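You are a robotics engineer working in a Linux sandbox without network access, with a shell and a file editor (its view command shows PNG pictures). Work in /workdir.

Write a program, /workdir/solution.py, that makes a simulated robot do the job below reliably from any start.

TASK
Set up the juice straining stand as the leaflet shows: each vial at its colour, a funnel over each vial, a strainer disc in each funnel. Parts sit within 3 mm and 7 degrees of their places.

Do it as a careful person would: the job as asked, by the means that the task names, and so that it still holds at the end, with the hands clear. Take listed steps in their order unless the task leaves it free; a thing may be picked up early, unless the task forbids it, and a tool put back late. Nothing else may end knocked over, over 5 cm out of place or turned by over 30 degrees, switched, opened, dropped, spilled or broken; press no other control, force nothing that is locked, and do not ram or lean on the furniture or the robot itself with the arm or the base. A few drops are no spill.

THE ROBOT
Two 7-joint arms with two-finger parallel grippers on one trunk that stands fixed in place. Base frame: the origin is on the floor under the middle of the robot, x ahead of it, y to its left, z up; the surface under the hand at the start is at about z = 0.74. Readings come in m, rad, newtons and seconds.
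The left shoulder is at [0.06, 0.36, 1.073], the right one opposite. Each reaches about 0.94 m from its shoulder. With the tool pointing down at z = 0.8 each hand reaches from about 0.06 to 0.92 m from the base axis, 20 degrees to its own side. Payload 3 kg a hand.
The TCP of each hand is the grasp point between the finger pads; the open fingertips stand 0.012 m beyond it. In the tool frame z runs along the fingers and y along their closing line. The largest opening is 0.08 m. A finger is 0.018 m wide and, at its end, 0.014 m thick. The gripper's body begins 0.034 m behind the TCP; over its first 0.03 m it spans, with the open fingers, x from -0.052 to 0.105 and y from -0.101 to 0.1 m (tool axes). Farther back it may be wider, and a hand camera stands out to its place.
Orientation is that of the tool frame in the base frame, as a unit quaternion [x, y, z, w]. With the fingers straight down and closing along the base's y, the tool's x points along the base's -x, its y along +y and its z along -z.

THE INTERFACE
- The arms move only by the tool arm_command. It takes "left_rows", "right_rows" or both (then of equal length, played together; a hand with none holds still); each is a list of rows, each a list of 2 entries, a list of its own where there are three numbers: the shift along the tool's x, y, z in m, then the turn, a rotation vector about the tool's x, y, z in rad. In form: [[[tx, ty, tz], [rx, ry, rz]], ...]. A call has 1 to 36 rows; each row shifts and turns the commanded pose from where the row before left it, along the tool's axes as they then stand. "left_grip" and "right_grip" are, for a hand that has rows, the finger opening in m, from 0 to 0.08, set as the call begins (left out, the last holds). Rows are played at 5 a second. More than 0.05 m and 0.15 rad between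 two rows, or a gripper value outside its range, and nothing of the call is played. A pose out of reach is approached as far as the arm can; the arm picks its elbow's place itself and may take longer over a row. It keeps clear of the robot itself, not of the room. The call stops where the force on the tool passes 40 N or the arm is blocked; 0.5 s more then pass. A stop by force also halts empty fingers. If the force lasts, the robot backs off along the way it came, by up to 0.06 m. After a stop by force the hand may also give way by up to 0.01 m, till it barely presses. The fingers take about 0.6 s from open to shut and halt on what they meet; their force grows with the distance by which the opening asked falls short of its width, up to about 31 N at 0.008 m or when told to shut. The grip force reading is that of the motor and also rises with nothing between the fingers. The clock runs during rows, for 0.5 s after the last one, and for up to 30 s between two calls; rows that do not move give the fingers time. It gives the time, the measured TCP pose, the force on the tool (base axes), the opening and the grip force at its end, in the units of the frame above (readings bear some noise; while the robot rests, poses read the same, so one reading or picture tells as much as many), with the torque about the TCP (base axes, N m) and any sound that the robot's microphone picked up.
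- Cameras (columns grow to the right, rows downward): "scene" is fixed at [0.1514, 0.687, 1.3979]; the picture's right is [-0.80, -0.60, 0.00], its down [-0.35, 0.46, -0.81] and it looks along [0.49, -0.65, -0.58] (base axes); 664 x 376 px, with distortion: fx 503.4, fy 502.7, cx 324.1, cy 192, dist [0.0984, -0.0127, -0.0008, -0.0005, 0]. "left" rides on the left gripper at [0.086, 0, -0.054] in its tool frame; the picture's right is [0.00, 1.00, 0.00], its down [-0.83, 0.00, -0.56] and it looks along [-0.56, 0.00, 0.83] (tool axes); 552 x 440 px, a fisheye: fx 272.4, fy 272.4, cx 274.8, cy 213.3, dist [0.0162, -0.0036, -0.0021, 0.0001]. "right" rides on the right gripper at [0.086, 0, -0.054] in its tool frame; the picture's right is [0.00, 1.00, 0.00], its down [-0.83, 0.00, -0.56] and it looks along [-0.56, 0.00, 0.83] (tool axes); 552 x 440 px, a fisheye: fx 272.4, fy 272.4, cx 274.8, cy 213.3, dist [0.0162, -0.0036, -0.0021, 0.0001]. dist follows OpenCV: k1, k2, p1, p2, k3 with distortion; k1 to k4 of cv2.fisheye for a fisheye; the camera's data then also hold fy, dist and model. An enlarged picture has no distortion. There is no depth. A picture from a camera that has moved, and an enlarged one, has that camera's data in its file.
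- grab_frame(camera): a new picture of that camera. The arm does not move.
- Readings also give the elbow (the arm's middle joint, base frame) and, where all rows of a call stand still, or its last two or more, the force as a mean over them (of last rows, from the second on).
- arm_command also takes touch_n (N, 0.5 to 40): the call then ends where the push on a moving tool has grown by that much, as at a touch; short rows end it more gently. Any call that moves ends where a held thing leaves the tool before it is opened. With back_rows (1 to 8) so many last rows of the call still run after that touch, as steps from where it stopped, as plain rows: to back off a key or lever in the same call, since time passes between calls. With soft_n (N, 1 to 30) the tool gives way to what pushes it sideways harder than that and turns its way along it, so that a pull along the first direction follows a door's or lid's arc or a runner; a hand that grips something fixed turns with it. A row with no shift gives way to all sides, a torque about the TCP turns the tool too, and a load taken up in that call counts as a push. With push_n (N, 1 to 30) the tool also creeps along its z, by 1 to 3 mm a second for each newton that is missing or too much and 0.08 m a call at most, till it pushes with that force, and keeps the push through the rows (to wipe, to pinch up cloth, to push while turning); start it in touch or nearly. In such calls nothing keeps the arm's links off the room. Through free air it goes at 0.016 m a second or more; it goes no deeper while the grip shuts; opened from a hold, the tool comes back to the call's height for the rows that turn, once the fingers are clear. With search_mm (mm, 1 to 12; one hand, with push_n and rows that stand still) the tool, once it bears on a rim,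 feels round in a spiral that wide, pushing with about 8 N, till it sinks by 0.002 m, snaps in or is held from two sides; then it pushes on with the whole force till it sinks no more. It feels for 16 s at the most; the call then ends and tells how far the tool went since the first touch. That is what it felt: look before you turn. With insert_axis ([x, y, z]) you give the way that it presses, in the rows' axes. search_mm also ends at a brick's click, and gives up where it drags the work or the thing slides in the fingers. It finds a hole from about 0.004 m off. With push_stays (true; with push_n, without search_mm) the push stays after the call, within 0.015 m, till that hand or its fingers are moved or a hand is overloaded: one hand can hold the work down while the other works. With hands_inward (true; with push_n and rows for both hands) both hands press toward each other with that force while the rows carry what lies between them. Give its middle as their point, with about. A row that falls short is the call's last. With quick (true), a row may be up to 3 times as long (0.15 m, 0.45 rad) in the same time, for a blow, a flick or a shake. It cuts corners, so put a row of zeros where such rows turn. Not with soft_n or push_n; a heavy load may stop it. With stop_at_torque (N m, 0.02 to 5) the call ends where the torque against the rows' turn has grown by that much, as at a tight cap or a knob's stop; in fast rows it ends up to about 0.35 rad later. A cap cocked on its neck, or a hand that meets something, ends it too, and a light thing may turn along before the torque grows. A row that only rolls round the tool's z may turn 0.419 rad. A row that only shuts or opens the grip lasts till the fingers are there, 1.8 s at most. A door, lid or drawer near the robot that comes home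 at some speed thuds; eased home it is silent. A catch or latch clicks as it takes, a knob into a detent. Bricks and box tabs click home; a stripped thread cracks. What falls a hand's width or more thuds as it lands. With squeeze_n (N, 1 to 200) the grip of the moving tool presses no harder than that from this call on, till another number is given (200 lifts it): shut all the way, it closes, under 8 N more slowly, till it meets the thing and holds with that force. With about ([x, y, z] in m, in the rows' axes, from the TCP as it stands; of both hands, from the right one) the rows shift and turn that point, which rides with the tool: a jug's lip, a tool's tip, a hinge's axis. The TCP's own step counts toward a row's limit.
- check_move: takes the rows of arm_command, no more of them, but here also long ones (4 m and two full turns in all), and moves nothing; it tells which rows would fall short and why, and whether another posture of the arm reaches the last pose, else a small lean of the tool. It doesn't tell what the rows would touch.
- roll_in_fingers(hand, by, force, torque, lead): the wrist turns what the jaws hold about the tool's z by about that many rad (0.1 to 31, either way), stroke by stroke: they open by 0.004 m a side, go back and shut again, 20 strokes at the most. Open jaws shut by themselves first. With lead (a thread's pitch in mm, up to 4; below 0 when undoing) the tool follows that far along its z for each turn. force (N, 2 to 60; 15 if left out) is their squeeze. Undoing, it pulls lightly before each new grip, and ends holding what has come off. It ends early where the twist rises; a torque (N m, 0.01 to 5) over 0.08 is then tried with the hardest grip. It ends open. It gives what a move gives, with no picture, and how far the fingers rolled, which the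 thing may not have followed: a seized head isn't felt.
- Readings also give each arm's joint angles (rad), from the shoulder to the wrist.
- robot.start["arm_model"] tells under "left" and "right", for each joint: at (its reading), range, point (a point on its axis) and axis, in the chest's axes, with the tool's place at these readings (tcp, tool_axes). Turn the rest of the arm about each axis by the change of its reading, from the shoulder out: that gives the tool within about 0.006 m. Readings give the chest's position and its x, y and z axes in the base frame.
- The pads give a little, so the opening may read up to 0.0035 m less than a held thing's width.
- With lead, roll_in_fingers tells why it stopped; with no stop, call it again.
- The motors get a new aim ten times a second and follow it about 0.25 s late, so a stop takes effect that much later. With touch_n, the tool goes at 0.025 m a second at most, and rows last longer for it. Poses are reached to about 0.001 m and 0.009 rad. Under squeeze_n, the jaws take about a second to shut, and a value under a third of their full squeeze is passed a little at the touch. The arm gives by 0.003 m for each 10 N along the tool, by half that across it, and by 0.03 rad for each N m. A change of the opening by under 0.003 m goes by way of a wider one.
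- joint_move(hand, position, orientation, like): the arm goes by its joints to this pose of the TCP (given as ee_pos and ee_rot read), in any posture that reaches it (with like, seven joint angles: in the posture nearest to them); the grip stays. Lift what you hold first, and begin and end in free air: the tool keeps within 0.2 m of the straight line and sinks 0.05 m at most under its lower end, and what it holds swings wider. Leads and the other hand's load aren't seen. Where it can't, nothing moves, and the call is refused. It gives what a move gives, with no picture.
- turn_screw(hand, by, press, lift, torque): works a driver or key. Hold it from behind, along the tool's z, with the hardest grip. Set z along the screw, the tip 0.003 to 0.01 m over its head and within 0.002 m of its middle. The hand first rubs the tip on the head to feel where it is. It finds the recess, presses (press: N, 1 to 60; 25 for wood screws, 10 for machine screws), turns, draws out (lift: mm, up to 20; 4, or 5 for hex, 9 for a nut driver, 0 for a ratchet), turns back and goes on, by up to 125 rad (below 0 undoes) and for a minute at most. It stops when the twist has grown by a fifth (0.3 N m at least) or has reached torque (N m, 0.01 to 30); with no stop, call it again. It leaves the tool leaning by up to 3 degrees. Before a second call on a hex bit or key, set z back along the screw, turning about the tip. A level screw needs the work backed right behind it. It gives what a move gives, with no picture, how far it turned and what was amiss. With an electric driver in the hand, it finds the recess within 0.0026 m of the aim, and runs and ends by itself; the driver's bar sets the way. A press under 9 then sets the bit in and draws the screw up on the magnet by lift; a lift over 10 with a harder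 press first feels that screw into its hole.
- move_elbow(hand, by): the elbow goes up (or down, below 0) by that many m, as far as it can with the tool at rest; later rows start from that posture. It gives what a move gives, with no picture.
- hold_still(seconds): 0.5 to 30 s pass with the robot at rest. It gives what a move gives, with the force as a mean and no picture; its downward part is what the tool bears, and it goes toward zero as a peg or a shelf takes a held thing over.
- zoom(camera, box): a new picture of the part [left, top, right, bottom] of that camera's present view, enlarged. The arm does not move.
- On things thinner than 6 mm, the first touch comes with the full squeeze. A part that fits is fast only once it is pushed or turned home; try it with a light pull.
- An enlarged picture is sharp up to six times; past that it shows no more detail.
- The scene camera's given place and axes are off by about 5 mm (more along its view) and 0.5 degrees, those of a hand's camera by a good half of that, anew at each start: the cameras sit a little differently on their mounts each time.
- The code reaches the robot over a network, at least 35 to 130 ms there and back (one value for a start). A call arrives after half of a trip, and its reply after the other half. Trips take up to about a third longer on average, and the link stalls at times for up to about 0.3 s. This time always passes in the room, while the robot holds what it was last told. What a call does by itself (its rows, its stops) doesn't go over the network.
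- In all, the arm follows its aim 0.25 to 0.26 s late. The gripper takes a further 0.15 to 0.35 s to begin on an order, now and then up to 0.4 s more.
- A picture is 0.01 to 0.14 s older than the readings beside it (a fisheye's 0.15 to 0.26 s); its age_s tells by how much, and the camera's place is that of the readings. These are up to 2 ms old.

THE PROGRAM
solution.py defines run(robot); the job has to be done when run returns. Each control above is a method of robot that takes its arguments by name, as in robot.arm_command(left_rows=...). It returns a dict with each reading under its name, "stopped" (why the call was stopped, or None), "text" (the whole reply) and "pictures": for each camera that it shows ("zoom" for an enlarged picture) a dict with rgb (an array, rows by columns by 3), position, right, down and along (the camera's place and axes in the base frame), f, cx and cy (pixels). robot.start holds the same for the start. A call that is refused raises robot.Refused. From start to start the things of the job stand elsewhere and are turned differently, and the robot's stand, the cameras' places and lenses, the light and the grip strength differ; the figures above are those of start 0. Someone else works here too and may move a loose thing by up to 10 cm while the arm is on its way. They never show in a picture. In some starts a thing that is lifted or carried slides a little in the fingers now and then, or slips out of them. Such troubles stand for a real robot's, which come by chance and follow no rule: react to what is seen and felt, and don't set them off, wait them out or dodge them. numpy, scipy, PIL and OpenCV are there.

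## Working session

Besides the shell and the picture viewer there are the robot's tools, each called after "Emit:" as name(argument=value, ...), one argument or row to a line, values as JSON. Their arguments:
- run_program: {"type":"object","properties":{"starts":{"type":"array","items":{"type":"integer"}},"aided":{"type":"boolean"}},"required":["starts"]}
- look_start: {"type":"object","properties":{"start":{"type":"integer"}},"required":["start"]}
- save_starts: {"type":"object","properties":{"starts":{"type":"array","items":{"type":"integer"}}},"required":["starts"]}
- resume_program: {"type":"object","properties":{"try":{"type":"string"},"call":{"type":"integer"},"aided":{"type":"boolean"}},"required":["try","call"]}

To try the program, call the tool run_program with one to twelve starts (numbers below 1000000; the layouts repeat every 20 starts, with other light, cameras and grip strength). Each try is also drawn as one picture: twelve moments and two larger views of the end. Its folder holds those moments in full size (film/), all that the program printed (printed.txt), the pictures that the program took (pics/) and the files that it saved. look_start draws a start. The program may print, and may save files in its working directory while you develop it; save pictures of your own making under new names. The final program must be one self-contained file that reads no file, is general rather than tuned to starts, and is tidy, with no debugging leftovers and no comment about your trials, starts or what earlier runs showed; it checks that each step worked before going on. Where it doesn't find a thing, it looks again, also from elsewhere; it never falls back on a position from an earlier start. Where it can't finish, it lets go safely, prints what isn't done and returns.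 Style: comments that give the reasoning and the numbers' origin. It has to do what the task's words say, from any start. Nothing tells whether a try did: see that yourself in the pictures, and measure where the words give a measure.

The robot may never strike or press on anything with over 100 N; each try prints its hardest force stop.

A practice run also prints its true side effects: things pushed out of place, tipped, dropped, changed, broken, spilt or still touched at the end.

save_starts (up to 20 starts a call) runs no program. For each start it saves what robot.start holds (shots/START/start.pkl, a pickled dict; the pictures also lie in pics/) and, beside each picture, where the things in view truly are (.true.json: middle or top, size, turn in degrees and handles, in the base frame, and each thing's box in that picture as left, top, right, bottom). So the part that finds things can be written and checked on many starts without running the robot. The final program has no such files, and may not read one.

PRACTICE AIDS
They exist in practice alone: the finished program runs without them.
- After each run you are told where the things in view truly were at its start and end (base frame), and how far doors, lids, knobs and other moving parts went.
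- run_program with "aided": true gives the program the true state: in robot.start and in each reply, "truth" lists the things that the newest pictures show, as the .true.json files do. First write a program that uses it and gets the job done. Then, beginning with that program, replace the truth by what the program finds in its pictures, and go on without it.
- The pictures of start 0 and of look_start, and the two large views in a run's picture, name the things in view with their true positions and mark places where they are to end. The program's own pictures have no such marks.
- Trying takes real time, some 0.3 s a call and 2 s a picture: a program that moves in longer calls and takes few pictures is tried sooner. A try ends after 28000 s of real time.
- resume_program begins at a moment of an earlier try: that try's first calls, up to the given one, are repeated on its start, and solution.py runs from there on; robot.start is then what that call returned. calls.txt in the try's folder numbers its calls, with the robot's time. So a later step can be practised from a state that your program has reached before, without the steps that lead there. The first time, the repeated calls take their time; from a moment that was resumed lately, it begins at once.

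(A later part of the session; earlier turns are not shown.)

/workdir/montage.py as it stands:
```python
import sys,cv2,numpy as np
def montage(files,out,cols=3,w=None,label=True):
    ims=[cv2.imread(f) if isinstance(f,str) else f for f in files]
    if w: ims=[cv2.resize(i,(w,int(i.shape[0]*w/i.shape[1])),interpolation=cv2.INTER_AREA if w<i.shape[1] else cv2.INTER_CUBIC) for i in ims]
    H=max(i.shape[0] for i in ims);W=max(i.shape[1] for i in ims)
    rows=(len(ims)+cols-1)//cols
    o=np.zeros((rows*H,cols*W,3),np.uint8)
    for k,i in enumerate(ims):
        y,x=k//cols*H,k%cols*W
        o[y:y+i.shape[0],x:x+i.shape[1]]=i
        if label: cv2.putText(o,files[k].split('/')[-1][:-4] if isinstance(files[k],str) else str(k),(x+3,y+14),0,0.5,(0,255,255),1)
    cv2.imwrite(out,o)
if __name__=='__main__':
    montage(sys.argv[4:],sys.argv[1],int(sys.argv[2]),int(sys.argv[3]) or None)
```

View /workdir/view/m.png

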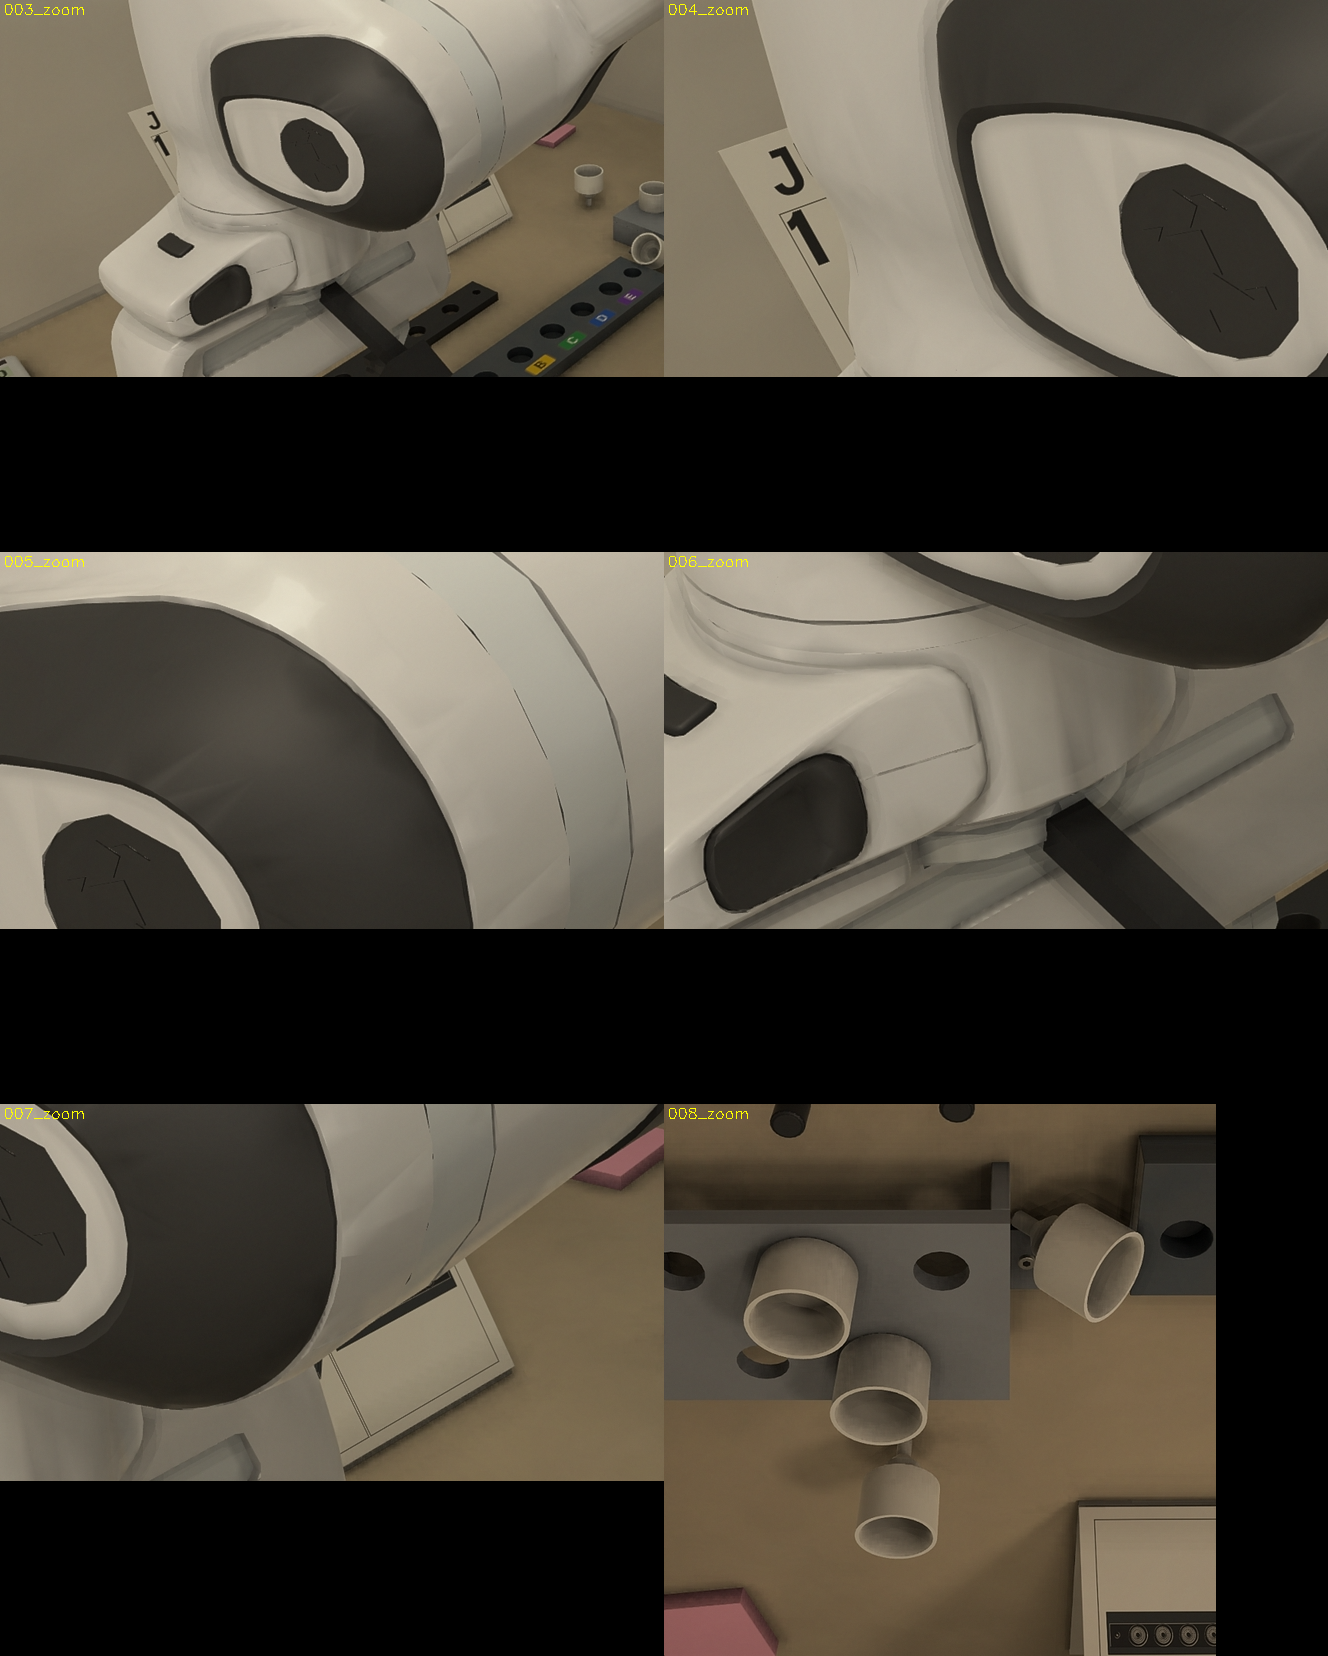

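```bash
cd /workdir; mkdir -p src; cat > src/explib.py <<'E'
import numpy as np, time, pickle
from scipy.spatial.transform import Rotation as Rot
DOWN=np.diag([-1.,1,-1])
def rz(a): return Rot.from_rotvec([0,0,a]).as_matrix()
def ry(a): return Rot.from_rotvec([0,a,0]).as_matrix()
def rx(a): return Rot.from_rotvec([a,0,0]).as_matrix()
def tool(yaw,tilt=0,roll=0): return rz(np.radians(yaw))@DOWN@ry(np.radians(tilt))@rx(np.radians(roll))
CAMP=np.array([0.086,0,-0.054])
class X:
    def __init__(s,robot):
        s.r=robot; s.last=robot.start; s.log=[]
        s.cmd={h:s.meas(h) for h in('left','right')}
    def meas(s,h): return np.array(s.last[h+'_ee_pos']),Rot.from_quat(s.last[h+'_ee_rot']).as_matrix()
    def rows(s,h,p,R,step=0.045,rstep=0.14,n=None):
        p0,R0=s.cmd[h]; p=np.array(p,float)
        rv=Rot.from_matrix(R0.T@R).as_rotvec()
        n=n or max(1,int(np.ceil(max(np.linalg.norm(p-p0)/step,np.linalg.norm(rv)/rstep))))
        out=[];Rc=R0
        for i in range(n):
            out.append([(Rc.T@(p-p0)/n).tolist(),(rv/n).tolist()]); Rc=Rc@Rot.from_rotvec(rv/n).as_matrix()
        return out
    def move(s,h,p,R=None,step=0.045,grip=None,still=0,quiet=False,**kw):
        if R is None: R=s.cmd[h][1]
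        rows=s.rows(h,p,R,step)+[[[0,0,0],[0,0,0]]]*still
        t=time.time()
        for i in range(0,len(rows),36):
            a={h+'_rows':rows[i:i+36]}
            if grip is not None: a[h+'_grip']=grip
            s.last=s.r.arm_command(**a,**kw)
        s.cmd[h]=(np.array(p,float),R)
        if not quiet: s.rep(h,f'move {len(rows)} rows {time.time()-t:.1f}s')
        if s.last['stopped']: s.cmd[h]=s.meas(h)
        return s.last
    def rep(s,h,tag=''):
        p,R=s.cmd[h];pm,Rm=s.meas(h)
        print(tag,h,'t',s.last['time_s'],np.round(p,4),'err mm',np.round((pm-p)*1e3,1),'mrad',np.round(Rot.from_matrix(Rm@R.T).as_rotvec()*1e3,0),'F',s.last[h+'_wrist_force'],'w',s.last[h+'_gripper_width'],s.last[h+'_finger_force'],'q',s.last[h+'_joint angles'],s.last['stopped'])
    def hold(s,h,t=0.5):
        s.last=s.r.hold_still(seconds=t); s.rep(h,'hold')
    def look(s,h,tag=''):
        r=s.r.grab_frame(camera=h); s.log.append((tag,h,r['pictures'][h],{k:v for k,v in s.last.items() if k!='pictures'},r.get('truth'))); return r['pictures'][h]
    def zoom(s,h,P,half,tag=''):
        p,R=s.meas(h); c=p+R@CAMP
        pic=s.r.start['pictures'][h]
        Rc=R@np.array([[0,1,0],[-.8265,0,-.563],[-.563,0,.8265]]).T
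        d=Rc.T@(np.array(P)-c); r=np.hypot(d[0],d[1]); th=np.arctan2(r,d[2])
        u=pic['cx']+pic['f']*th*d[0]/r; v=pic['cy']+pic['f']*th*d[1]/r
        hw=max(30,pic['f']*half/np.linalg.norm(d))
        r=s.r.zoom(camera=h,box=[int(max(0,u-hw)),int(max(0,v-hw)),int(min(551,u+hw)),int(min(439,v+hw))])
        s.log.append((tag,h,r['pictures']['zoom'],{k:v for k,v in s.last.items() if k!='pictures'},r.get('truth'))); return r['pictures']['zoom']
    def aim(s,h,P,dist,yaw,tilt):
        """camera looks at P from dist; tilt=-34.3 is camera straight down"""
        R=tool(yaw,tilt); al=R@np.array([-.563,0,.8265])
        s.move(h,np.array(P)-al*dist-R@CAMP,R,still=1)
    def save(s): pickle.dump(s.log,open('log.pkl','wb'))
E
cat src/explib.py > solution.py; cat >> solution.py <<'E'
def run(robot):
    x=X(robot)
    print(x.cmd['left'][1]@np.array([-.563,0,.8265]), tool(0,34.3)@np.array([-.563,0,.8265]))
    x.move('right',[0.45,-0.4,1.05]); x.hold('right')
    x.move('left',[0.62,0.12,1.02],tool(0,-15)); x.hold('left'); x.hold('left',1)
    x.look('left')
    for P in ([1.03,0.2,0.93],[1.03,0.02,0.93],[0.98,0.2,0.8],[0.98,0.02,0.8]): x.zoom('left',P,0.11)
    for yaw,tilt in ((0,34),(0,0),(70,20),(-70,20)):
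        x.aim('left',[0.71,0.1,0.76],0.3,yaw,tilt); x.hold('left')
        x.look('left'); x.zoom('left',[0.71,0.16,0.76],0.08)
    for yaw,tilt in ((0,34),(0,-10)):
        x.aim('left',[0.62,0.25,0.79],0.22,yaw,tilt)
        x.look('left'); x.zoom('left',[0.62,0.25,0.79],0.07)
    x.move('left',[0.45,0.4,1.05],tool(0))
    for yaw,tilt in ((0,34),(0,-10)):
        x.aim('right',[0.57,-0.135,0.76],0.2,yaw,tilt)
        x.look('right'); x.zoom('right',[0.57,-0.135,0.76],0.06)
    for yaw,tilt in ((0,34),(0,-10)):
        x.aim('right',[0.71,-0.2,0.78],0.22,yaw,tilt)
        x.look('right'); x.zoom('right',[0.713,-0.161,0.76],0.05); x.zoom('right',[0.71,-0.27,0.78],0.05)
    x.aim('right',[0.74,-0.38,0.78],0.22,-20,-15)
    x.look('right'); x.zoom('right',[0.74,-0.38,0.77],0.05)
    x.save()
E
```

```text
(no output)
```

Emit:
run_program(
  starts=[0],
  aided=true,
)

```text
start 0: the program ran to its end; ended at 41 s after 50 calls; force stops 0; side effects: none; picture: runs/004_start0/film.png
truly, at the start (base frame, m): pillar middle [0.595, 0.239, 0.786], turned -103.0 degrees; pillar middle [0.653, 0.388, 0.786], turned -118.0 degrees; bridge bar middle [0.842, 0.195, 0.746], turned -89.0 degrees; red vial middle [0.72, 0.383, 0.771], turned -176.0 degrees; filter funnel middle [0.713, -0.161, 0.761], turned 13.0 degrees; strainer disc middle [0.603, -0.134, 0.762], turned -91.0 degrees; yellow vial middle [0.696, 0.309, 0.771], turned -106.0 degrees; filter funnel middle [0.71, -0.27, 0.778], turned -90.0 degrees; strainer disc middle [0.539, -0.137, 0.762], turned -89.0 degrees; green vial middle [0.757, 0.45, 0.771], turned -66.0 degrees; filter funnel middle [0.74, -0.38, 0.768], turned 29.0 degrees; strainer disc middle [0.657, -0.439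, 0.762], turned -2.0 degrees; blue vial middle [0.647, 0.261, 0.771], turned -93.0 degrees; filter funnel middle [0.77, -0.242, 0.778], turned -90.0 degrees; strainer disc middle [0.618, -0.205, 0.762], turned -41.0 degrees; purple vial middle [0.925, 0.346, 0.771], turned 89.0 degrees
truly, at the end (base frame, m): pillar middle [0.595, 0.239, 0.786], turned -103.0 degrees; pillar middle [0.653, 0.388, 0.786], turned -118.0 degrees; bridge bar middle [0.842, 0.195, 0.746], turned -89.0 degrees; red vial middle [0.72, 0.383, 0.771], turned -176.0 degrees; filter funnel middle [0.713, -0.161, 0.761], turned 13.0 degrees; strainer disc middle [0.603, -0.134, 0.762], turned -91.0 degrees; yellow vial middle [0.696, 0.309, 0.771], turned -106.0 degrees; filter funnel middle [0.71, -0.27, 0.778], turned -90.0 degrees; strainer disc middle [0.539, -0.137, 0.762], turned -89.0 degrees; green vial middle [0.757, 0.45, 0.771], turned -66.0 degrees; filter funnel middle [0.74, -0.38, 0.768], turned 29.0 degrees; strainer disc middle [0.657, -0.439, 0.762], turned -2.0 degrees; blue vial middle [0.647, 0.261, 0.771], turned -93.0 degrees; filter funnel middle [0.77, -0.242, 0.778], turned -90.0 degrees; strainer disc middle [0.618, -0.205, 0.762], turned -41.0 degrees; purple vial middle [0.925, 0.346, 0.771], turned 89.0 degrees
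, 0.599, 0.599] None
hold left t 13.2 [0.6271 0.1    0.954 ] err mm [-23.4   4.2 -11.1] mrad [   0. -176.    6.] F [-0.7, 0.2, 0.6] w 0.0802 0.1 q [0.328, 0.257, 0.122, 2.135, -0.19, 0.6, 0.599] None
move 11 rows 3.7s left t 16.1 [0.706  0.0891 0.9706] err mm [-27.3   4.3   2.8] mrad [   2. -172.    1.] F [-0.9, -0.1, 0.4] w 0.0802 0.0 q [0.269, 0.408, 0.096, 1.819, 0.356, 0.789, 1.312] None
hold left t 17.2 [0.706  0.0891 0.9706] err mm [-27.3   4.3   3.1] mrad [   2. -172.   -1.] F [0.5, -0.9, 0.3] w 0.0802 0.1 q [0.269, 0.408, 0.096, 1.819, 0.356, 0.789, 1.311] None
move 19 rows 5.4s left t 21.7 [0.706  0.1109 0.9706] err mm [-27.7   3.1   2.8] mrad [  -1. -175.    3.] F [-0.6, 0.1, 1.0] w 0.0802 0.0 q [0.232, 0.527, 0.276, 1.592, -0.485, 1.199, -0.496] None
hold left t 22.7 [0.706  0.1109 0.9706] err mm [-27.6   3.2   2.8] mrad [  -1. -175.    3.] F [-0.3, -0.5, 0.0] w 0.0802 0.0 q [0.232, 0.527, 0.276, 1.592, -0.485, 1.199, -0.494] None
move 10 rows 3.3s left t 25.4 [0.6601 0.25   0.9171] err mm [-15.7   3.9  -4.4] mrad [   1. -176.    4.] F [-0.3, 0.1, 0.4] w 0.0802 0.0 q [0.051, 0.562, 0.131, 1.644, 0.002, 1.351, 0.18] None
move 7 rows 2.2s left t 27.5 [0.5605 0.25   0.9093] err mm [-14.9   3.4 -19.8] mrad [   2. -177.   -2.] F [-0.8, 0.3, 0.1] w 0.0802 0.0 q [0.216, 0.124, -0.07, 2.595, -0.543, 0.089, 0.682] None
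move 6 rows 2.8s left t 29.4 [0.45 0.4  1.05] err mm [-39.9   6.3 -42.6] mrad [  -4. -182.    0.] F [0.3, 0.5, -0.3] w 0.0802 0.0 q [0.051, -0.641, -0.218, 2.89, -0.157, 0.705, -0.026] None
move 9 rows 4.9s right t 31.9 [ 0.6102 -0.135   0.8671] err mm [ 2.4  1.  -1.7] mrad [-2.  1. -1.] F [-0.2, -0.5, 0.3] w 0.0799 0.1 q [0.281, 0.747, 0.061, 1.47, 0.145, 1.494, 0.284] None
move 7 rows 2.6s right t 34.0 [ 0.5245 -0.135   0.865 ] err mm [-0.9  0.4  0.4] mrad [-2.  2. -0.] F [0.0, 1.2, -0.5] w 0.0799 0.0 q [0.515, 0.227, -0.065, 2.447, -0.199, 0.321, 0.637] None
move 7 rows 3.5s right t 36.5 [ 0.7501 -0.2     0.9071] err mm [-19.6   7.   -3.7] mrad [ -1. -59.  -4.] F [-0.4, -0.4, 0.4] w 0.0799 0.1 q [0.201, 1.267, 0.024, 0.422, 0.094, 1.974, 0.232] None
move 7 rows 3.9s right t 39.1 [ 0.6505 -0.2     0.8993] err mm [-17.1   3.9  -8.9] mrad [ -4. -62.  -2.] F [0.0, -0.2, -0.8] w 0.0799 0.1 q [0.342, 0.333, -0.063, 2.213, -0.134, 0.372, 0.407] None
move 5 rows 2.2s right t 40.9 [ 0.6745 -0.3562  0.8937] err mm [-15.    3.2  -9.5] mrad [  0. -54.  -1.] F [0.1, -0.3, -0.1] w 0.0799 0.0 q [0.227, 0.356, -0.211, 2.248, -0.112, 0.248, 0.494] None
```

```bash
cd /workdir/runs/004_start0; ls . ; cut -c1-230 printed.txt | head -12; cd /workdir; python3 montage.py view/m.png 4 450 $(ls runs/004_start0/pics/*zoom.png | head -4) $(ls runs/004_start0/pics/*left.png | sed -n '2,5p')
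```

```text
calls.txt
film
film.png
log.pkl
pics
printed.txt
solution.py
[ 0.563   0.     -0.8265] [-6.60939646e-04  0.00000000e+00 -1.00003541e+00]
move 5 rows 2.2s right t 1.6 [ 0.45 -0.4   1.05] err mm [-2.2  0.4  0.1] mrad [ 4. -2.  2.] F [-1.1, 0.6, -0.6] w 0.0799 0.0 q [0.068, -0.468, -0.164, 2.595, -0.082, 1.009, -0.037] None
hold right t 2.6 [ 0.45 -0.4   1.05] err mm [-1.4 -0.1  0.3] mrad [0. 0. 0.] F [0.2, 0.1, 0.1] w 0.0799 0.0 q [0.066, -0.464, -0.162, 2.594, -0.086, 1.011, -0.033] None
move 3 rows 2.2s left t 3.9 [0.62 0.12 1.02] err mm [-0.6  0.3 -1.8] mrad [-2. -1. -2.] F [-0.5, 0.0, 0.3] w 0.0802 0.2 q [0.281, 0.133, 0.143, 2.117, -0.202, 0.661, 0.564] None
hold left t 5.0 [0.62 0.12 1.02] err mm [-0.6  0.4 -1.7] mrad [-2. -1. -2.] F [0.9, 0.1, -0.5] w 0.0802 0.1 q [0.281, 0.133, 0.143, 2.117, -0.202, 0.658, 0.564] None
hold left t 6.5 [0.62 0.12 1.02] err mm [-0.6  0.4 -1.7] mrad [-2. -1. -2.] F [0.9, 0.3, 0.6] w 0.0802 0.1 q [0.281, 0.133, 0.143, 2.117, -0.202, 0.658, 0.564] None
move 8 rows 3.0s left t 8.9 [0.7497 0.1    0.9671] err mm [-27.4   3.8  10.9] mrad [   1. -181.    2.] F [0.3, 0.1, -0.1] w 0.0802 0.0 q [0.271, 1.079, 0.162, 0.581, 0.007, 1.874, 0.379] None
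hold left t 9.9 [0.7497 0.1    0.9671] err mm [-27.6   3.7  11.1] mrad [   1. -181.    2.] F [-0.7, -0.3, -1.1] w 0.0802 0.1 q [0.271, 1.079, 0.161, 0.581, 0.007, 1.874, 0.379] None
move 6 rows 3.9s left t 12.2 [0.6271 0.1    0.954 ] err mm [-23.3   4.2 -11.1] mrad [   0. -178.    6.] F [0.7, 0.0, 0.4] w 0.0802 0.0 q [0.328, 0.257, 0.122, 2.136, -0.192, 0.599, 0.599] None
hold left t 13.2 [0.6271 0.1    0.954 ] err mm [-23.4   4.2 -11.1] mrad [   0. -176.    6.] F [-0.7, 0.2, 0.6] w 0.0802 0.1 q [0.328, 0.257, 0.122, 2.135, -0.19, 0.6, 0.599] None
move 11 rows 3.7s left t 16.1 [0.706  0.0891 0.9706] err mm [-27.3   4.3   2.8] mrad [   2. -172.    1.] F [-0.9, -0.1, 0.4] w 0.0802 0.0 q [0.269, 0.408, 0.096, 1.819, 0.356, 0.789, 1.312] None
hold left t 17.2 [0.706  0.0891 0.9706] err mm [-27.3   4.3   3.1] mrad [   2. -172.   -1.] F [0.5, -0.9, 0.3] w 0.0802 0.1 q [0.269, 0.408, 0.096, 1.819, 0.356, 0.789, 1.311] None
```

View /workdir/view/m.png

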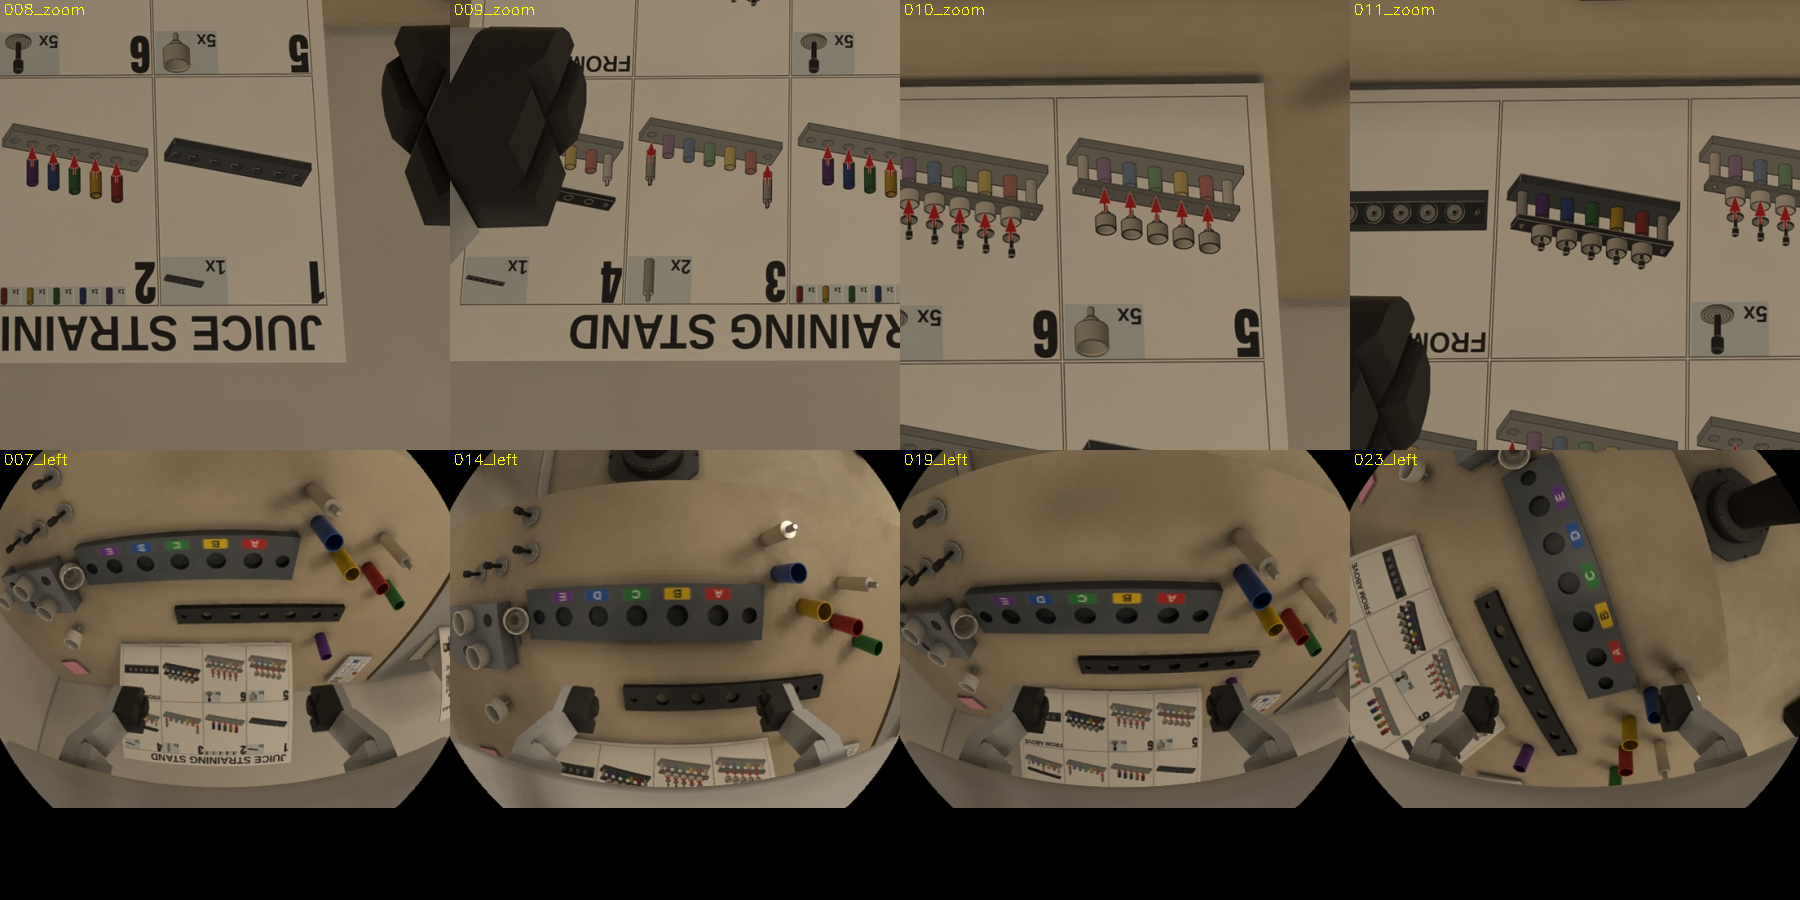

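```bash
cd /workdir; python3 montage.py view/m.png 4 450 $(ls runs/004_start0/pics/*zoom.png | tail -n +5 | sed -n '1p;2p;5,20p')
```

```text
(no output)
```

View /workdir/view/m.png

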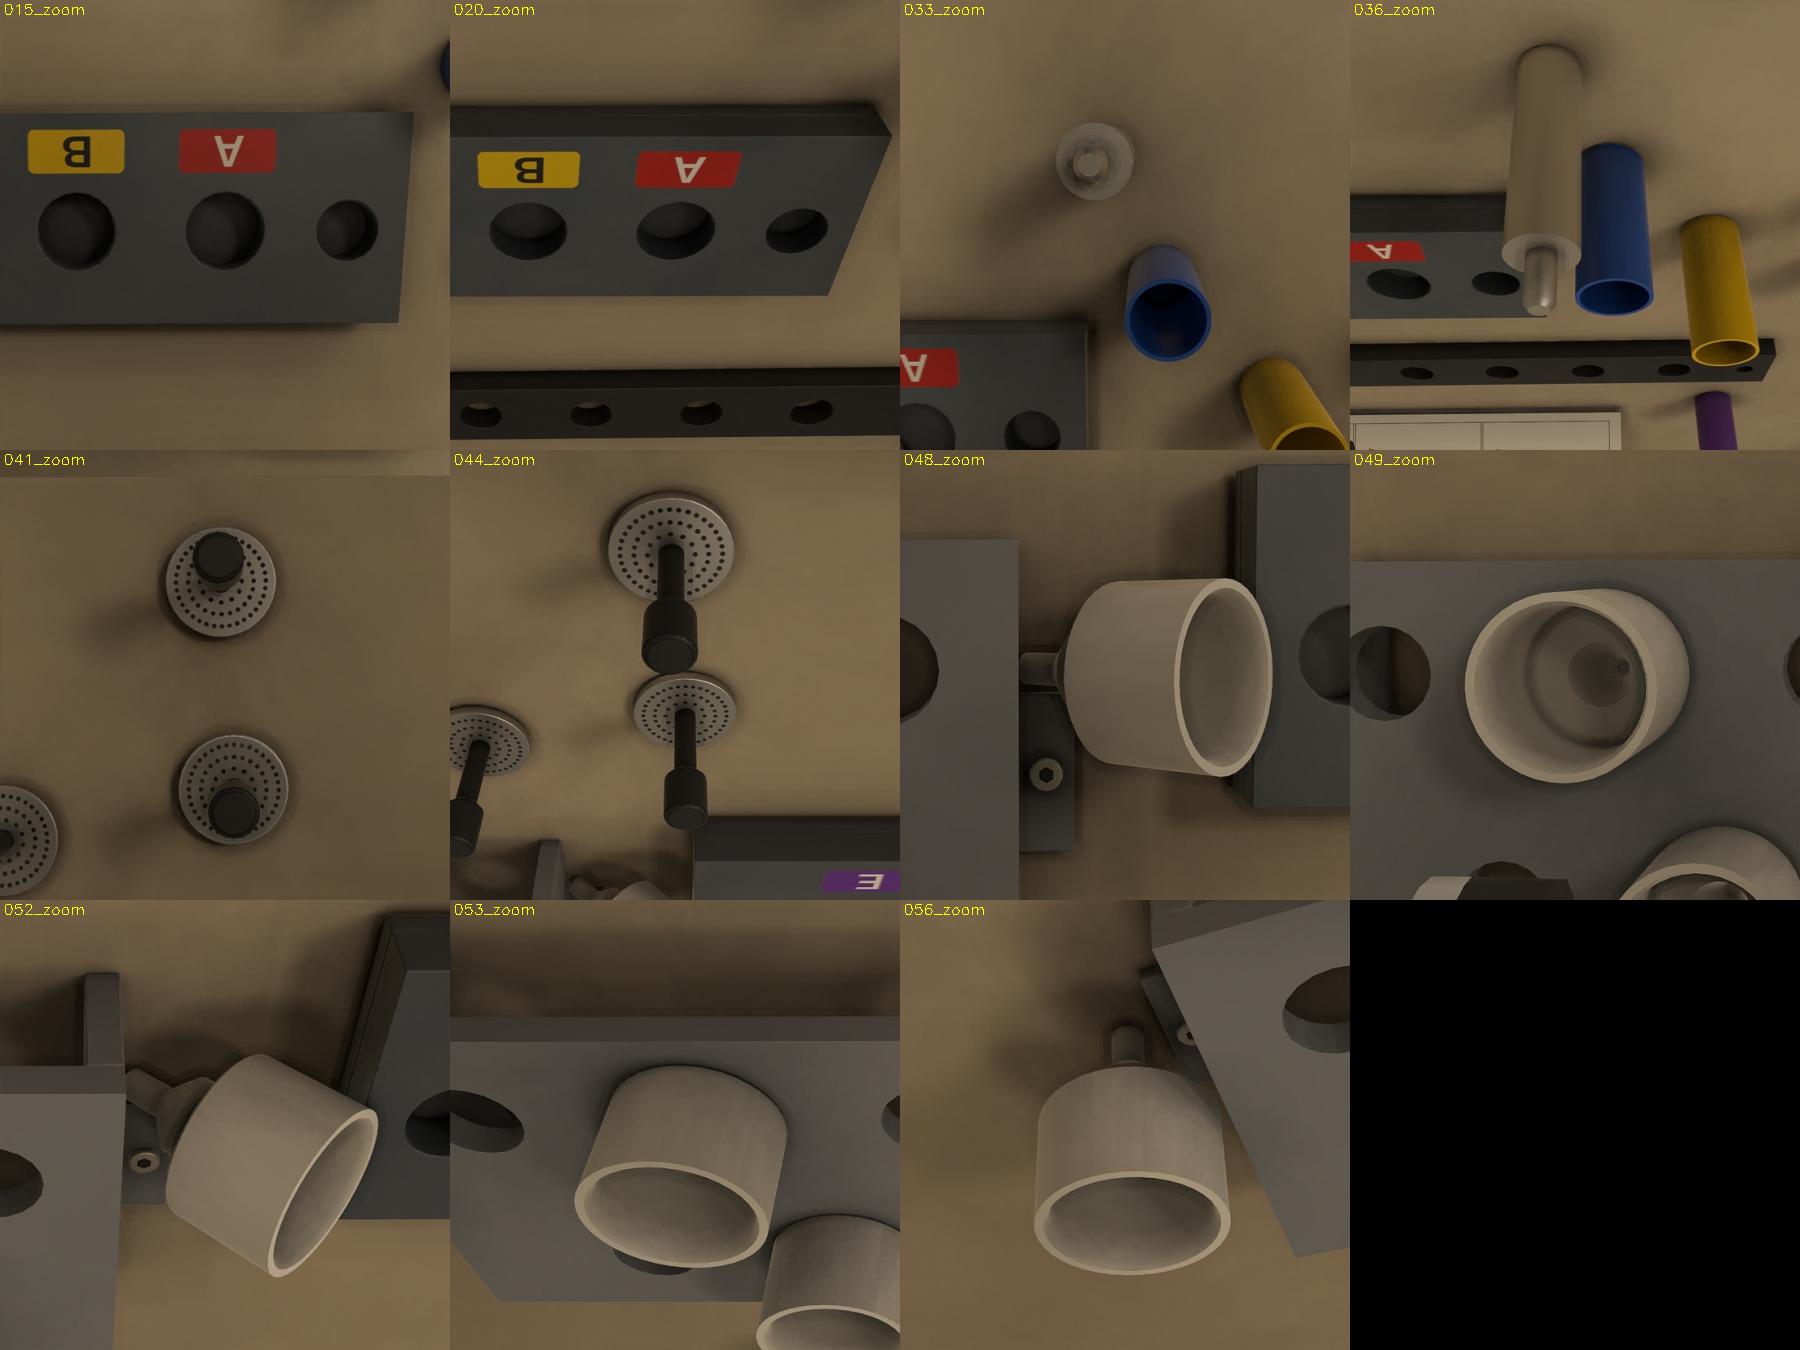

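```bash
cd /workdir; python3 - <<'E'
import pickle,numpy as np
np.set_printoptions(precision=4,suppress=True)
for s in range(6):
    d=pickle.load(open(f'shots/{s}/start.pkl','rb'))
    for h in('left','right'):
        p=d['pictures'][h]; A=np.array(d['arm_model'][h]['tool_axes']).T
        print(s,h,A.T@(p['position']-d[h+'_ee_pos']),A.T@p['along'],A.T@p['right'],p['f'],p['cx'],p['cy'],p['dist'],p['rgb'].shape, np.array(d['arm_model'][h]['tcp'])+d['chest position']-d[h+'_ee_pos'])
L=pickle.load(open('runs/004_start0/log.pkl','rb'))
seen=set()
for l in L:
    for t in l[4] or []:
        k=(t['name'],tuple(t['centre']))
        if k not in seen: seen.add(k); print(t['name'],t['centre'],t['size'],t['yaw'],t['tilt'],[k for k in t if k not in('name','centre','size','yaw','tilt')])
E
python3 - <<'E'
import re
s=open('/workdir/src/explib.py').read()
s=s.replace("p0,R0=s.cmd[h]; p=np.array(p,float)","p0,R0=s.meas(h); p=np.array(p,float)")
open('/workdir/src/explib.py','w').write(s)
E
cat src/explib.py > solution.py; cat >> solution.py <<'E'
def run(robot):
    x=X(robot)
    x.move('right',[0.35,-0.36,1.1],still=2)
    # calibration views of the base (start 4: base near (0.61,0.05))
    B=np.array([0.61,0.06,0.76])
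    for yaw,tilt,d in ((0,30,0.25),(0,-5,0.22),(80,20,0.22),(-90,20,0.22),(-150,10,0.2),(0,30,0.15)):
        x.aim('left',B,d,yaw,tilt); x.hold('left')
        x.look('left','base')
        if d<0.24:
            for dy in(-0.13,0.13): x.zoom('left',B+[0,dy,0],0.065,'base')
    for yaw,tilt,d in ((0,30,0.22),(-60,0,0.22)):
        x.aim('left',[0.472,0.071,0.752],d,yaw,tilt); x.hold('left'); x.look('left','bar')
        for dy in(-0.13,0.13): x.zoom('left',[0.472,0.071+dy,0.752],0.065,'bar')
    # small-step precision
    P=np.array([0.6,0.15,0.92])
    x.move('left',P,tool(-90))
    for i in range(3): x.move('left',P,tool(-90))
    for dx in(0.0005,0.001,0.002,0.0): x.move('left',P+[dx,0,0],tool(-90))
    x.move('left',P+[0,0,-0.04],tool(-90),step=0.005)
    x.move('left',P+[0,0,-0.06],tool(-90),step=0.005,touch_n=4)
    # the left hand seen by the right camera, from the side and from the front
    x.move('left',[0.55,0.12,0.95],tool(0),still=2)
    x.move('right',[0.55,-0.2,1.0],tool(90,-45),still=2); x.look('right','hand'); x.zoom('right',[0.53,0.02,0.99],0.12,'hand')
    x.move('left',[0.55,0.12,0.95],tool(-90),still=2); x.look('right','hand'); x.zoom('right',[0.55,0.12,0.99],0.13,'hand')
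    x.move('left',[0.55,0.12,0.95],tool(-90),grip=0.0,still=5);  x.zoom('right',[0.55,0.12,0.96],0.05,'hand'); x.look('left','shut')
    x.move('left',[0.55,0.12,0.95],tool(-90),grip=0.04,still=5);  x.zoom('right',[0.55,0.12,0.96],0.05,'hand'); x.look('left','half')
    x.move('left',[0.55,0.12,0.95],tool(-45),grip=0.08,still=2);  x.zoom('right',[0.55,0.12,0.96],0.06,'hand')
    x.move('left',[0.4,0.4,1.1],tool(0),still=2)
    x.move('right',[0.55,-0.35,1.05],tool(-90,0),still=2); x.look('right','wall')
    x.move('right',[0.45,-0.2,1.05],tool(-70,0),still=2); x.look('right','wall')
    x.save()
E
```

```text
0 left [ 0.0869  0.0003 -0.0546] [-0.5629 -0.0003  0.8265] [-0.0001  1.      0.0003] 272.4 274.8 213.3 [ 0.0162 -0.0036 -0.0021  0.0001] (440, 552, 3) [ 0.0001 -0.0001 -0.    ]
0 right [ 0.086   0.0006 -0.0544] [-0.5626 -0.0005  0.8267] [-0.0003  1.      0.0004] 272.4 274.8 213.3 [ 0.0162 -0.0036 -0.0021  0.0001] (440, 552, 3) [ 0.0002 -0.0001  0.0001]
1 left [ 0.0854 -0.0005 -0.0548] [-0.5628  0.0015  0.8266] [ 0.0024  1.     -0.0001] 272.4 274.8 213.3 [ 0.0162 -0.0036 -0.0021  0.0001] (440, 552, 3) [ 0.0001 -0.0002 -0.0001]
1 right [ 0.0864 -0.0008 -0.0542] [-0.5624  0.0013  0.8269] [ 0.0022  1.     -0.    ] 272.4 274.8 213.3 [ 0.0162 -0.0036 -0.0021  0.0001] (440, 552, 3) [0.     0.     0.0002]
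2 left [ 0.0864 -0.0003 -0.0549] [-0.562   0.0001  0.8271] [-0.0008  1.     -0.0007] 272.4 274.8 213.3 [ 0.0162 -0.0036 -0.0021  0.0001] (440, 552, 3) [0.     0.0003 0.0001]
2 right [ 0.087  -0.0001 -0.0542] [-0.5621  0.0005  0.8271] [-0.0005  1.     -0.001 ] 272.4 274.8 213.3 [ 0.0162 -0.0036 -0.0021  0.0001] (440, 552, 3) [0.0001 0.     0.    ]
3 left [ 0.0862  0.0011 -0.0545] [-0.5618  0.0004  0.8274] [-0.0008  1.     -0.001 ] 272.4 274.8 213.3 [ 0.0162 -0.0036 -0.0021  0.0001] (440, 552, 3) [ 0.0001  0.0006 -0.0001]
3 right [ 0.0857  0.0006 -0.0543] [-0.562   0.0003  0.8271] [-0.0007  1.     -0.0008] 272.4 274.8 213.3 [ 0.0162 -0.0036 -0.0021  0.0001] (440, 552, 3) [0.0001 0.0003 0.    ]
4 left [ 0.086   0.0007 -0.0548] [-0.5627 -0.0009  0.8266] [0.0002 1.     0.0012] 272.4 274.8 213.3 [ 0.0162 -0.0036 -0.0021  0.0001] (440, 552, 3) [-0.0002  0.0003 -0.0001]
4 right [ 0.0851 -0.0001 -0.0542] [-0.563  -0.0011  0.8265] [0.0003 1.     0.0016] 272.4 274.8 213.3 [ 0.0162 -0.0036 -0.0021  0.0001] (440, 552, 3) [ 0.0002  0.0002 -0.0001]
5 left [ 0.087   0.0005 -0.0548] [-0.5621  0.0009  0.827 ] [ 0.0005  1.     -0.0006] 272.4 274.8 213.3 [ 0.0162 -0.0036 -0.0021  0.0001] (440, 552, 3) [-0.0002  0.0001  0.    ]
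5 right [ 0.0861  0.0007 -0.0544] [-0.562   0.0004  0.8272] [ 0.0002  1.     -0.0004] 272.4 274.8 213.3 [ 0.0162 -0.0036 -0.0021  0.0001] (440, 552, 3) [0.     0.0001 0.0001]
pillar [0.595, 0.239, 0.786] [0.022, 0.022, 0.093] -103.0 0 ['foot_top_z']
pillar [0.653, 0.388, 0.786] [0.022, 0.022, 0.093] -118.0 0 ['foot_top_z']
bridge bar [0.842, 0.195, 0.746] [0.348, 0.044, 0.012] -89.0 0 ['foot_top_z']
red vial [0.72, 0.383, 0.771] [0.028, 0.027, 0.062] -176.0 0 ['foot_top_z']
filter funnel [0.713, -0.161, 0.761] [0.043, 0.042, 0.056] 13.0 48 ['foot_top_z']
strainer disc [0.603, -0.134, 0.762] [0.034, 0.033, 0.045] -91.0 0 ['foot_top_z']
yellow vial [0.696, 0.309, 0.771] [0.028, 0.027, 0.062] -106.0 0 ['foot_top_z']
filter funnel [0.71, -0.27, 0.778] [0.043, 0.042, 0.056] -90.0 0 ['foot_top_z']
strainer disc [0.539, -0.137, 0.762] [0.034, 0.033, 0.045] -89.0 0 ['foot_top_z']
green vial [0.757, 0.45, 0.771] [0.028, 0.027, 0.062] -66.0 0 ['foot_top_z']
filter funnel [0.74, -0.38, 0.768] [0.043, 0.042, 0.056] 29.0 0 ['foot_top_z']
strainer disc [0.657, -0.439, 0.762] [0.034, 0.033, 0.045] -2.0 0 ['foot_top_z']
blue vial [0.647, 0.261, 0.771] [0.028, 0.027, 0.062] -93.0 0 ['foot_top_z']
filter funnel [0.77, -0.242, 0.778] [0.043, 0.042, 0.056] -90.0 0 ['foot_top_z']
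strainer disc [0.618, -0.205, 0.762] [0.034, 0.033, 0.045] -41.0 0 ['foot_top_z']
purple vial [0.925, 0.346, 0.771] [0.028, 0.027, 0.062] 89.0 0 ['foot_top_z']
```

Emit:
run_program(
  starts=[4],
  aided=true,
)

```text
start 4: the program ran to its end; ended at 72 s after 69 calls; force stops 0; side effects: none; picture: runs/005_start4/film.png
truly, at the start (base frame, m): pillar middle [0.496, 0.279, 0.786], turned -63.0 degrees; pillar middle [0.542, 0.282, 0.786], turned -67.0 degrees; bridge bar middle [0.472, 0.071, 0.746], turned -93.0 degrees; red vial middle [0.54, 0.351, 0.771], turned 169.0 degrees; filter funnel middle [0.61, -0.214, 0.778], turned -90.0 degrees; strainer disc middle [0.505, -0.159, 0.762], turned -137.0 degrees; yellow vial middle [0.748, 0.205, 0.771], turned 70.0 degrees; filter funnel middle [0.61, -0.27, 0.778], turned -90.0 degrees; strainer disc middle [0.538, -0.287, 0.762], turned 62.0 degrees; green vial middle [0.673, 0.445, 0.771], turned -166.0 degrees; filter funnel middle [0.608, -0.378, 0.768], turned 132.0 degrees; strainer disc middle [0.482, -0.374, 0.762], turned -41.0 degrees; blue vial middle [0.611, 0.299, 0.771], turned -93.0 degrees; filter funnel middle [0.67, -0.242, 0.778], turned -90.0 degrees; strainer disc middle [0.504, -0.228, 0.762], turned -82.0 degrees; purple vial middle [0.71, 0.316, 0.771], turned 78.0 degrees
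truly, at the end (base frame, m): pillar middle [0.496, 0.279, 0.786], turned -63.0 degrees; pillar middle [0.542, 0.282, 0.786], turned -67.0 degrees; bridge bar middle [0.472, 0.071, 0.746], turned -93.0 degrees; red vial middle [0.54, 0.351, 0.771], turned 169.0 degrees; filter funnel middle [0.61, -0.214, 0.778], turned -90.0 degrees; strainer disc middle [0.505, -0.159, 0.762], turned -137.0 degrees; yellow vial middle [0.748, 0.205, 0.771], turned 70.0 degrees; filter funnel middle [0.61, -0.27, 0.778], turned -90.0 degrees; strainer disc middle [0.538, -0.287, 0.762], turned 62.0 degrees; green vial middle [0.673, 0.445, 0.771], turned -166.0 degrees; filter funnel middle [0.608, -0.378, 0.768], turned 132.0 degrees; strainer disc middle [0.482, -0.374, 0.762], turned -41.0 degrees; blue vial middle [0.611, 0.299, 0.771], turned -93.0 degrees; filter funnel middle [0.67, -0.242, 0.778], turned -90.0 degrees; strainer disc middle [0.504, -0.228, 0.762], turned -82.0 degrees; purple vial middle [0.71, 0.316, 0.771], turned 78.0 degrees
 [0.601 0.15  0.92 ] err mm [-0.1  1.   0. ] mrad [ 4.  1. -3.] F [0.1, 0.5, 0.0] w 0.0801 0.0 q [0.094, 0.305, 0.281, 2.096, -0.126, 0.757, -1.121] None
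move 1 rows 1.1s left t 40.8 [0.602 0.15  0.92 ] err mm [-0.1  0.4 -0.3] mrad [-1. -4.  6.] F [-0.5, -0.3, 0.3] w 0.0801 0.1 q [0.094, 0.304, 0.281, 2.1, -0.122, 0.747, -1.114] None
move 1 rows 0.8s left t 41.5 [0.6  0.15 0.92] err mm [ 0.5 -0.2 -0.2] mrad [-3.  3. -3.] F [-0.2, -0.8, 0.3] w 0.0801 0.0 q [0.093, 0.305, 0.284, 2.098, -0.117, 0.756, -1.122] None
move 8 rows 2.5s left t 43.7 [0.6  0.15 0.88] err mm [-0.1 -0.4  0.3] mrad [-3.  3. -3.] F [-0.1, -0.3, 0.6] w 0.0801 0.0 q [0.105, 0.379, 0.267, 2.11, -0.152, 0.672, -1.1] None
move 5 rows 1.7s left t 45.2 [0.6  0.15 0.86] err mm [-0.8  0.1 -0.5] mrad [ 3. -3. -1.] F [0.5, -1.5, 0.5] w 0.0801 0.0 q [0.119, 0.419, 0.251, 2.114, -0.182, 0.627, -1.077] None
move 14 rows 4.5s left t 48.6 [0.55 0.12 0.95] err mm [ 0.   0.1 -1.3] mrad [-2. -4.  2.] F [0.2, 0.8, 0.8] w 0.0801 0.0 q [0.349, 0.154, 0.106, 2.217, -0.023, 0.768, 0.473] None
move 15 rows 3.6s right t 52.1 [ 0.55 -0.2   1.  ] err mm [-0.2 -0.1 -0.3] mrad [ 5. -1. -5.] F [0.1, -0.4, -1.0] w 0.0801 0.0 q [0.939, 0.012, -0.831, 2.337, 1.016, 0.995, -2.131] None
move 14 rows 3.9s left t 55.6 [0.55 0.12 0.95] err mm [-0.3 -0.8  1.8] mrad [-0.  3.  3.] F [0.0, 0.5, 0.0] w 0.0801 0.1 q [0.227, 0.154, 0.232, 2.21, -0.049, 0.785, -1.077] None
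move 6 rows 1.9s left t 57.5 [0.55 0.12 0.95] err mm [0.3 0.1 0.4] mrad [-0.  3.  3.] F [0.2, -0.3, 0.6] w 0.0 22.1 q [0.225, 0.157, 0.232, 2.21, -0.049, 0.782, -1.079] None
move 6 rows 1.9s left t 59.4 [0.55 0.12 0.95] err mm [ 0.6  0.2 -0.4] mrad [ 1.  1. -6.] F [0.1, -0.4, -0.7] w 0.0401 0.0 q [0.225, 0.159, 0.232, 2.21, -0.051, 0.778, -1.086] None
move 8 rows 3.0s left t 61.7 [0.55 0.12 0.95] err mm [-0.2 -0.4  0.2] mrad [ 1. -3.  4.] F [-1.1, 0.3, -0.6] w 0.0801 0.1 q [0.284, 0.154, 0.173, 2.213, -0.04, 0.775, -0.297] None
move 10 rows 3.2s left t 64.3 [0.4 0.4 1.1] err mm [-1.6  0.7  0.1] mrad [ 2. -4. -2.] F [-0.1, 0.8, -0.1] w 0.0801 0.1 q [-0.04, -0.684, -0.07, 2.627, -0.049, 1.196, -0.079] None
move 25 rows 7.2s right t 69.9 [ 0.55 -0.35  1.05] err mm [ 1.7 -1.9  3.2] mrad [-6.  3.  6.] F [0.9, -0.3, -0.7] w 0.0801 0.1 q [0.042, -0.145, -0.023, 2.283, -0.01, 1.005, 1.59] None
move 7 rows 2.4s right t 71.9 [ 0.45 -0.2   1.05] err mm [ 1.7 -0.7  1.3] mrad [ 2. -1. -1.] F [0.5, 0.5, 0.3] w 0.0801 0.1 q [0.271, -0.358, 0.112, 2.501, 0.049, 0.995, 1.569] None
```

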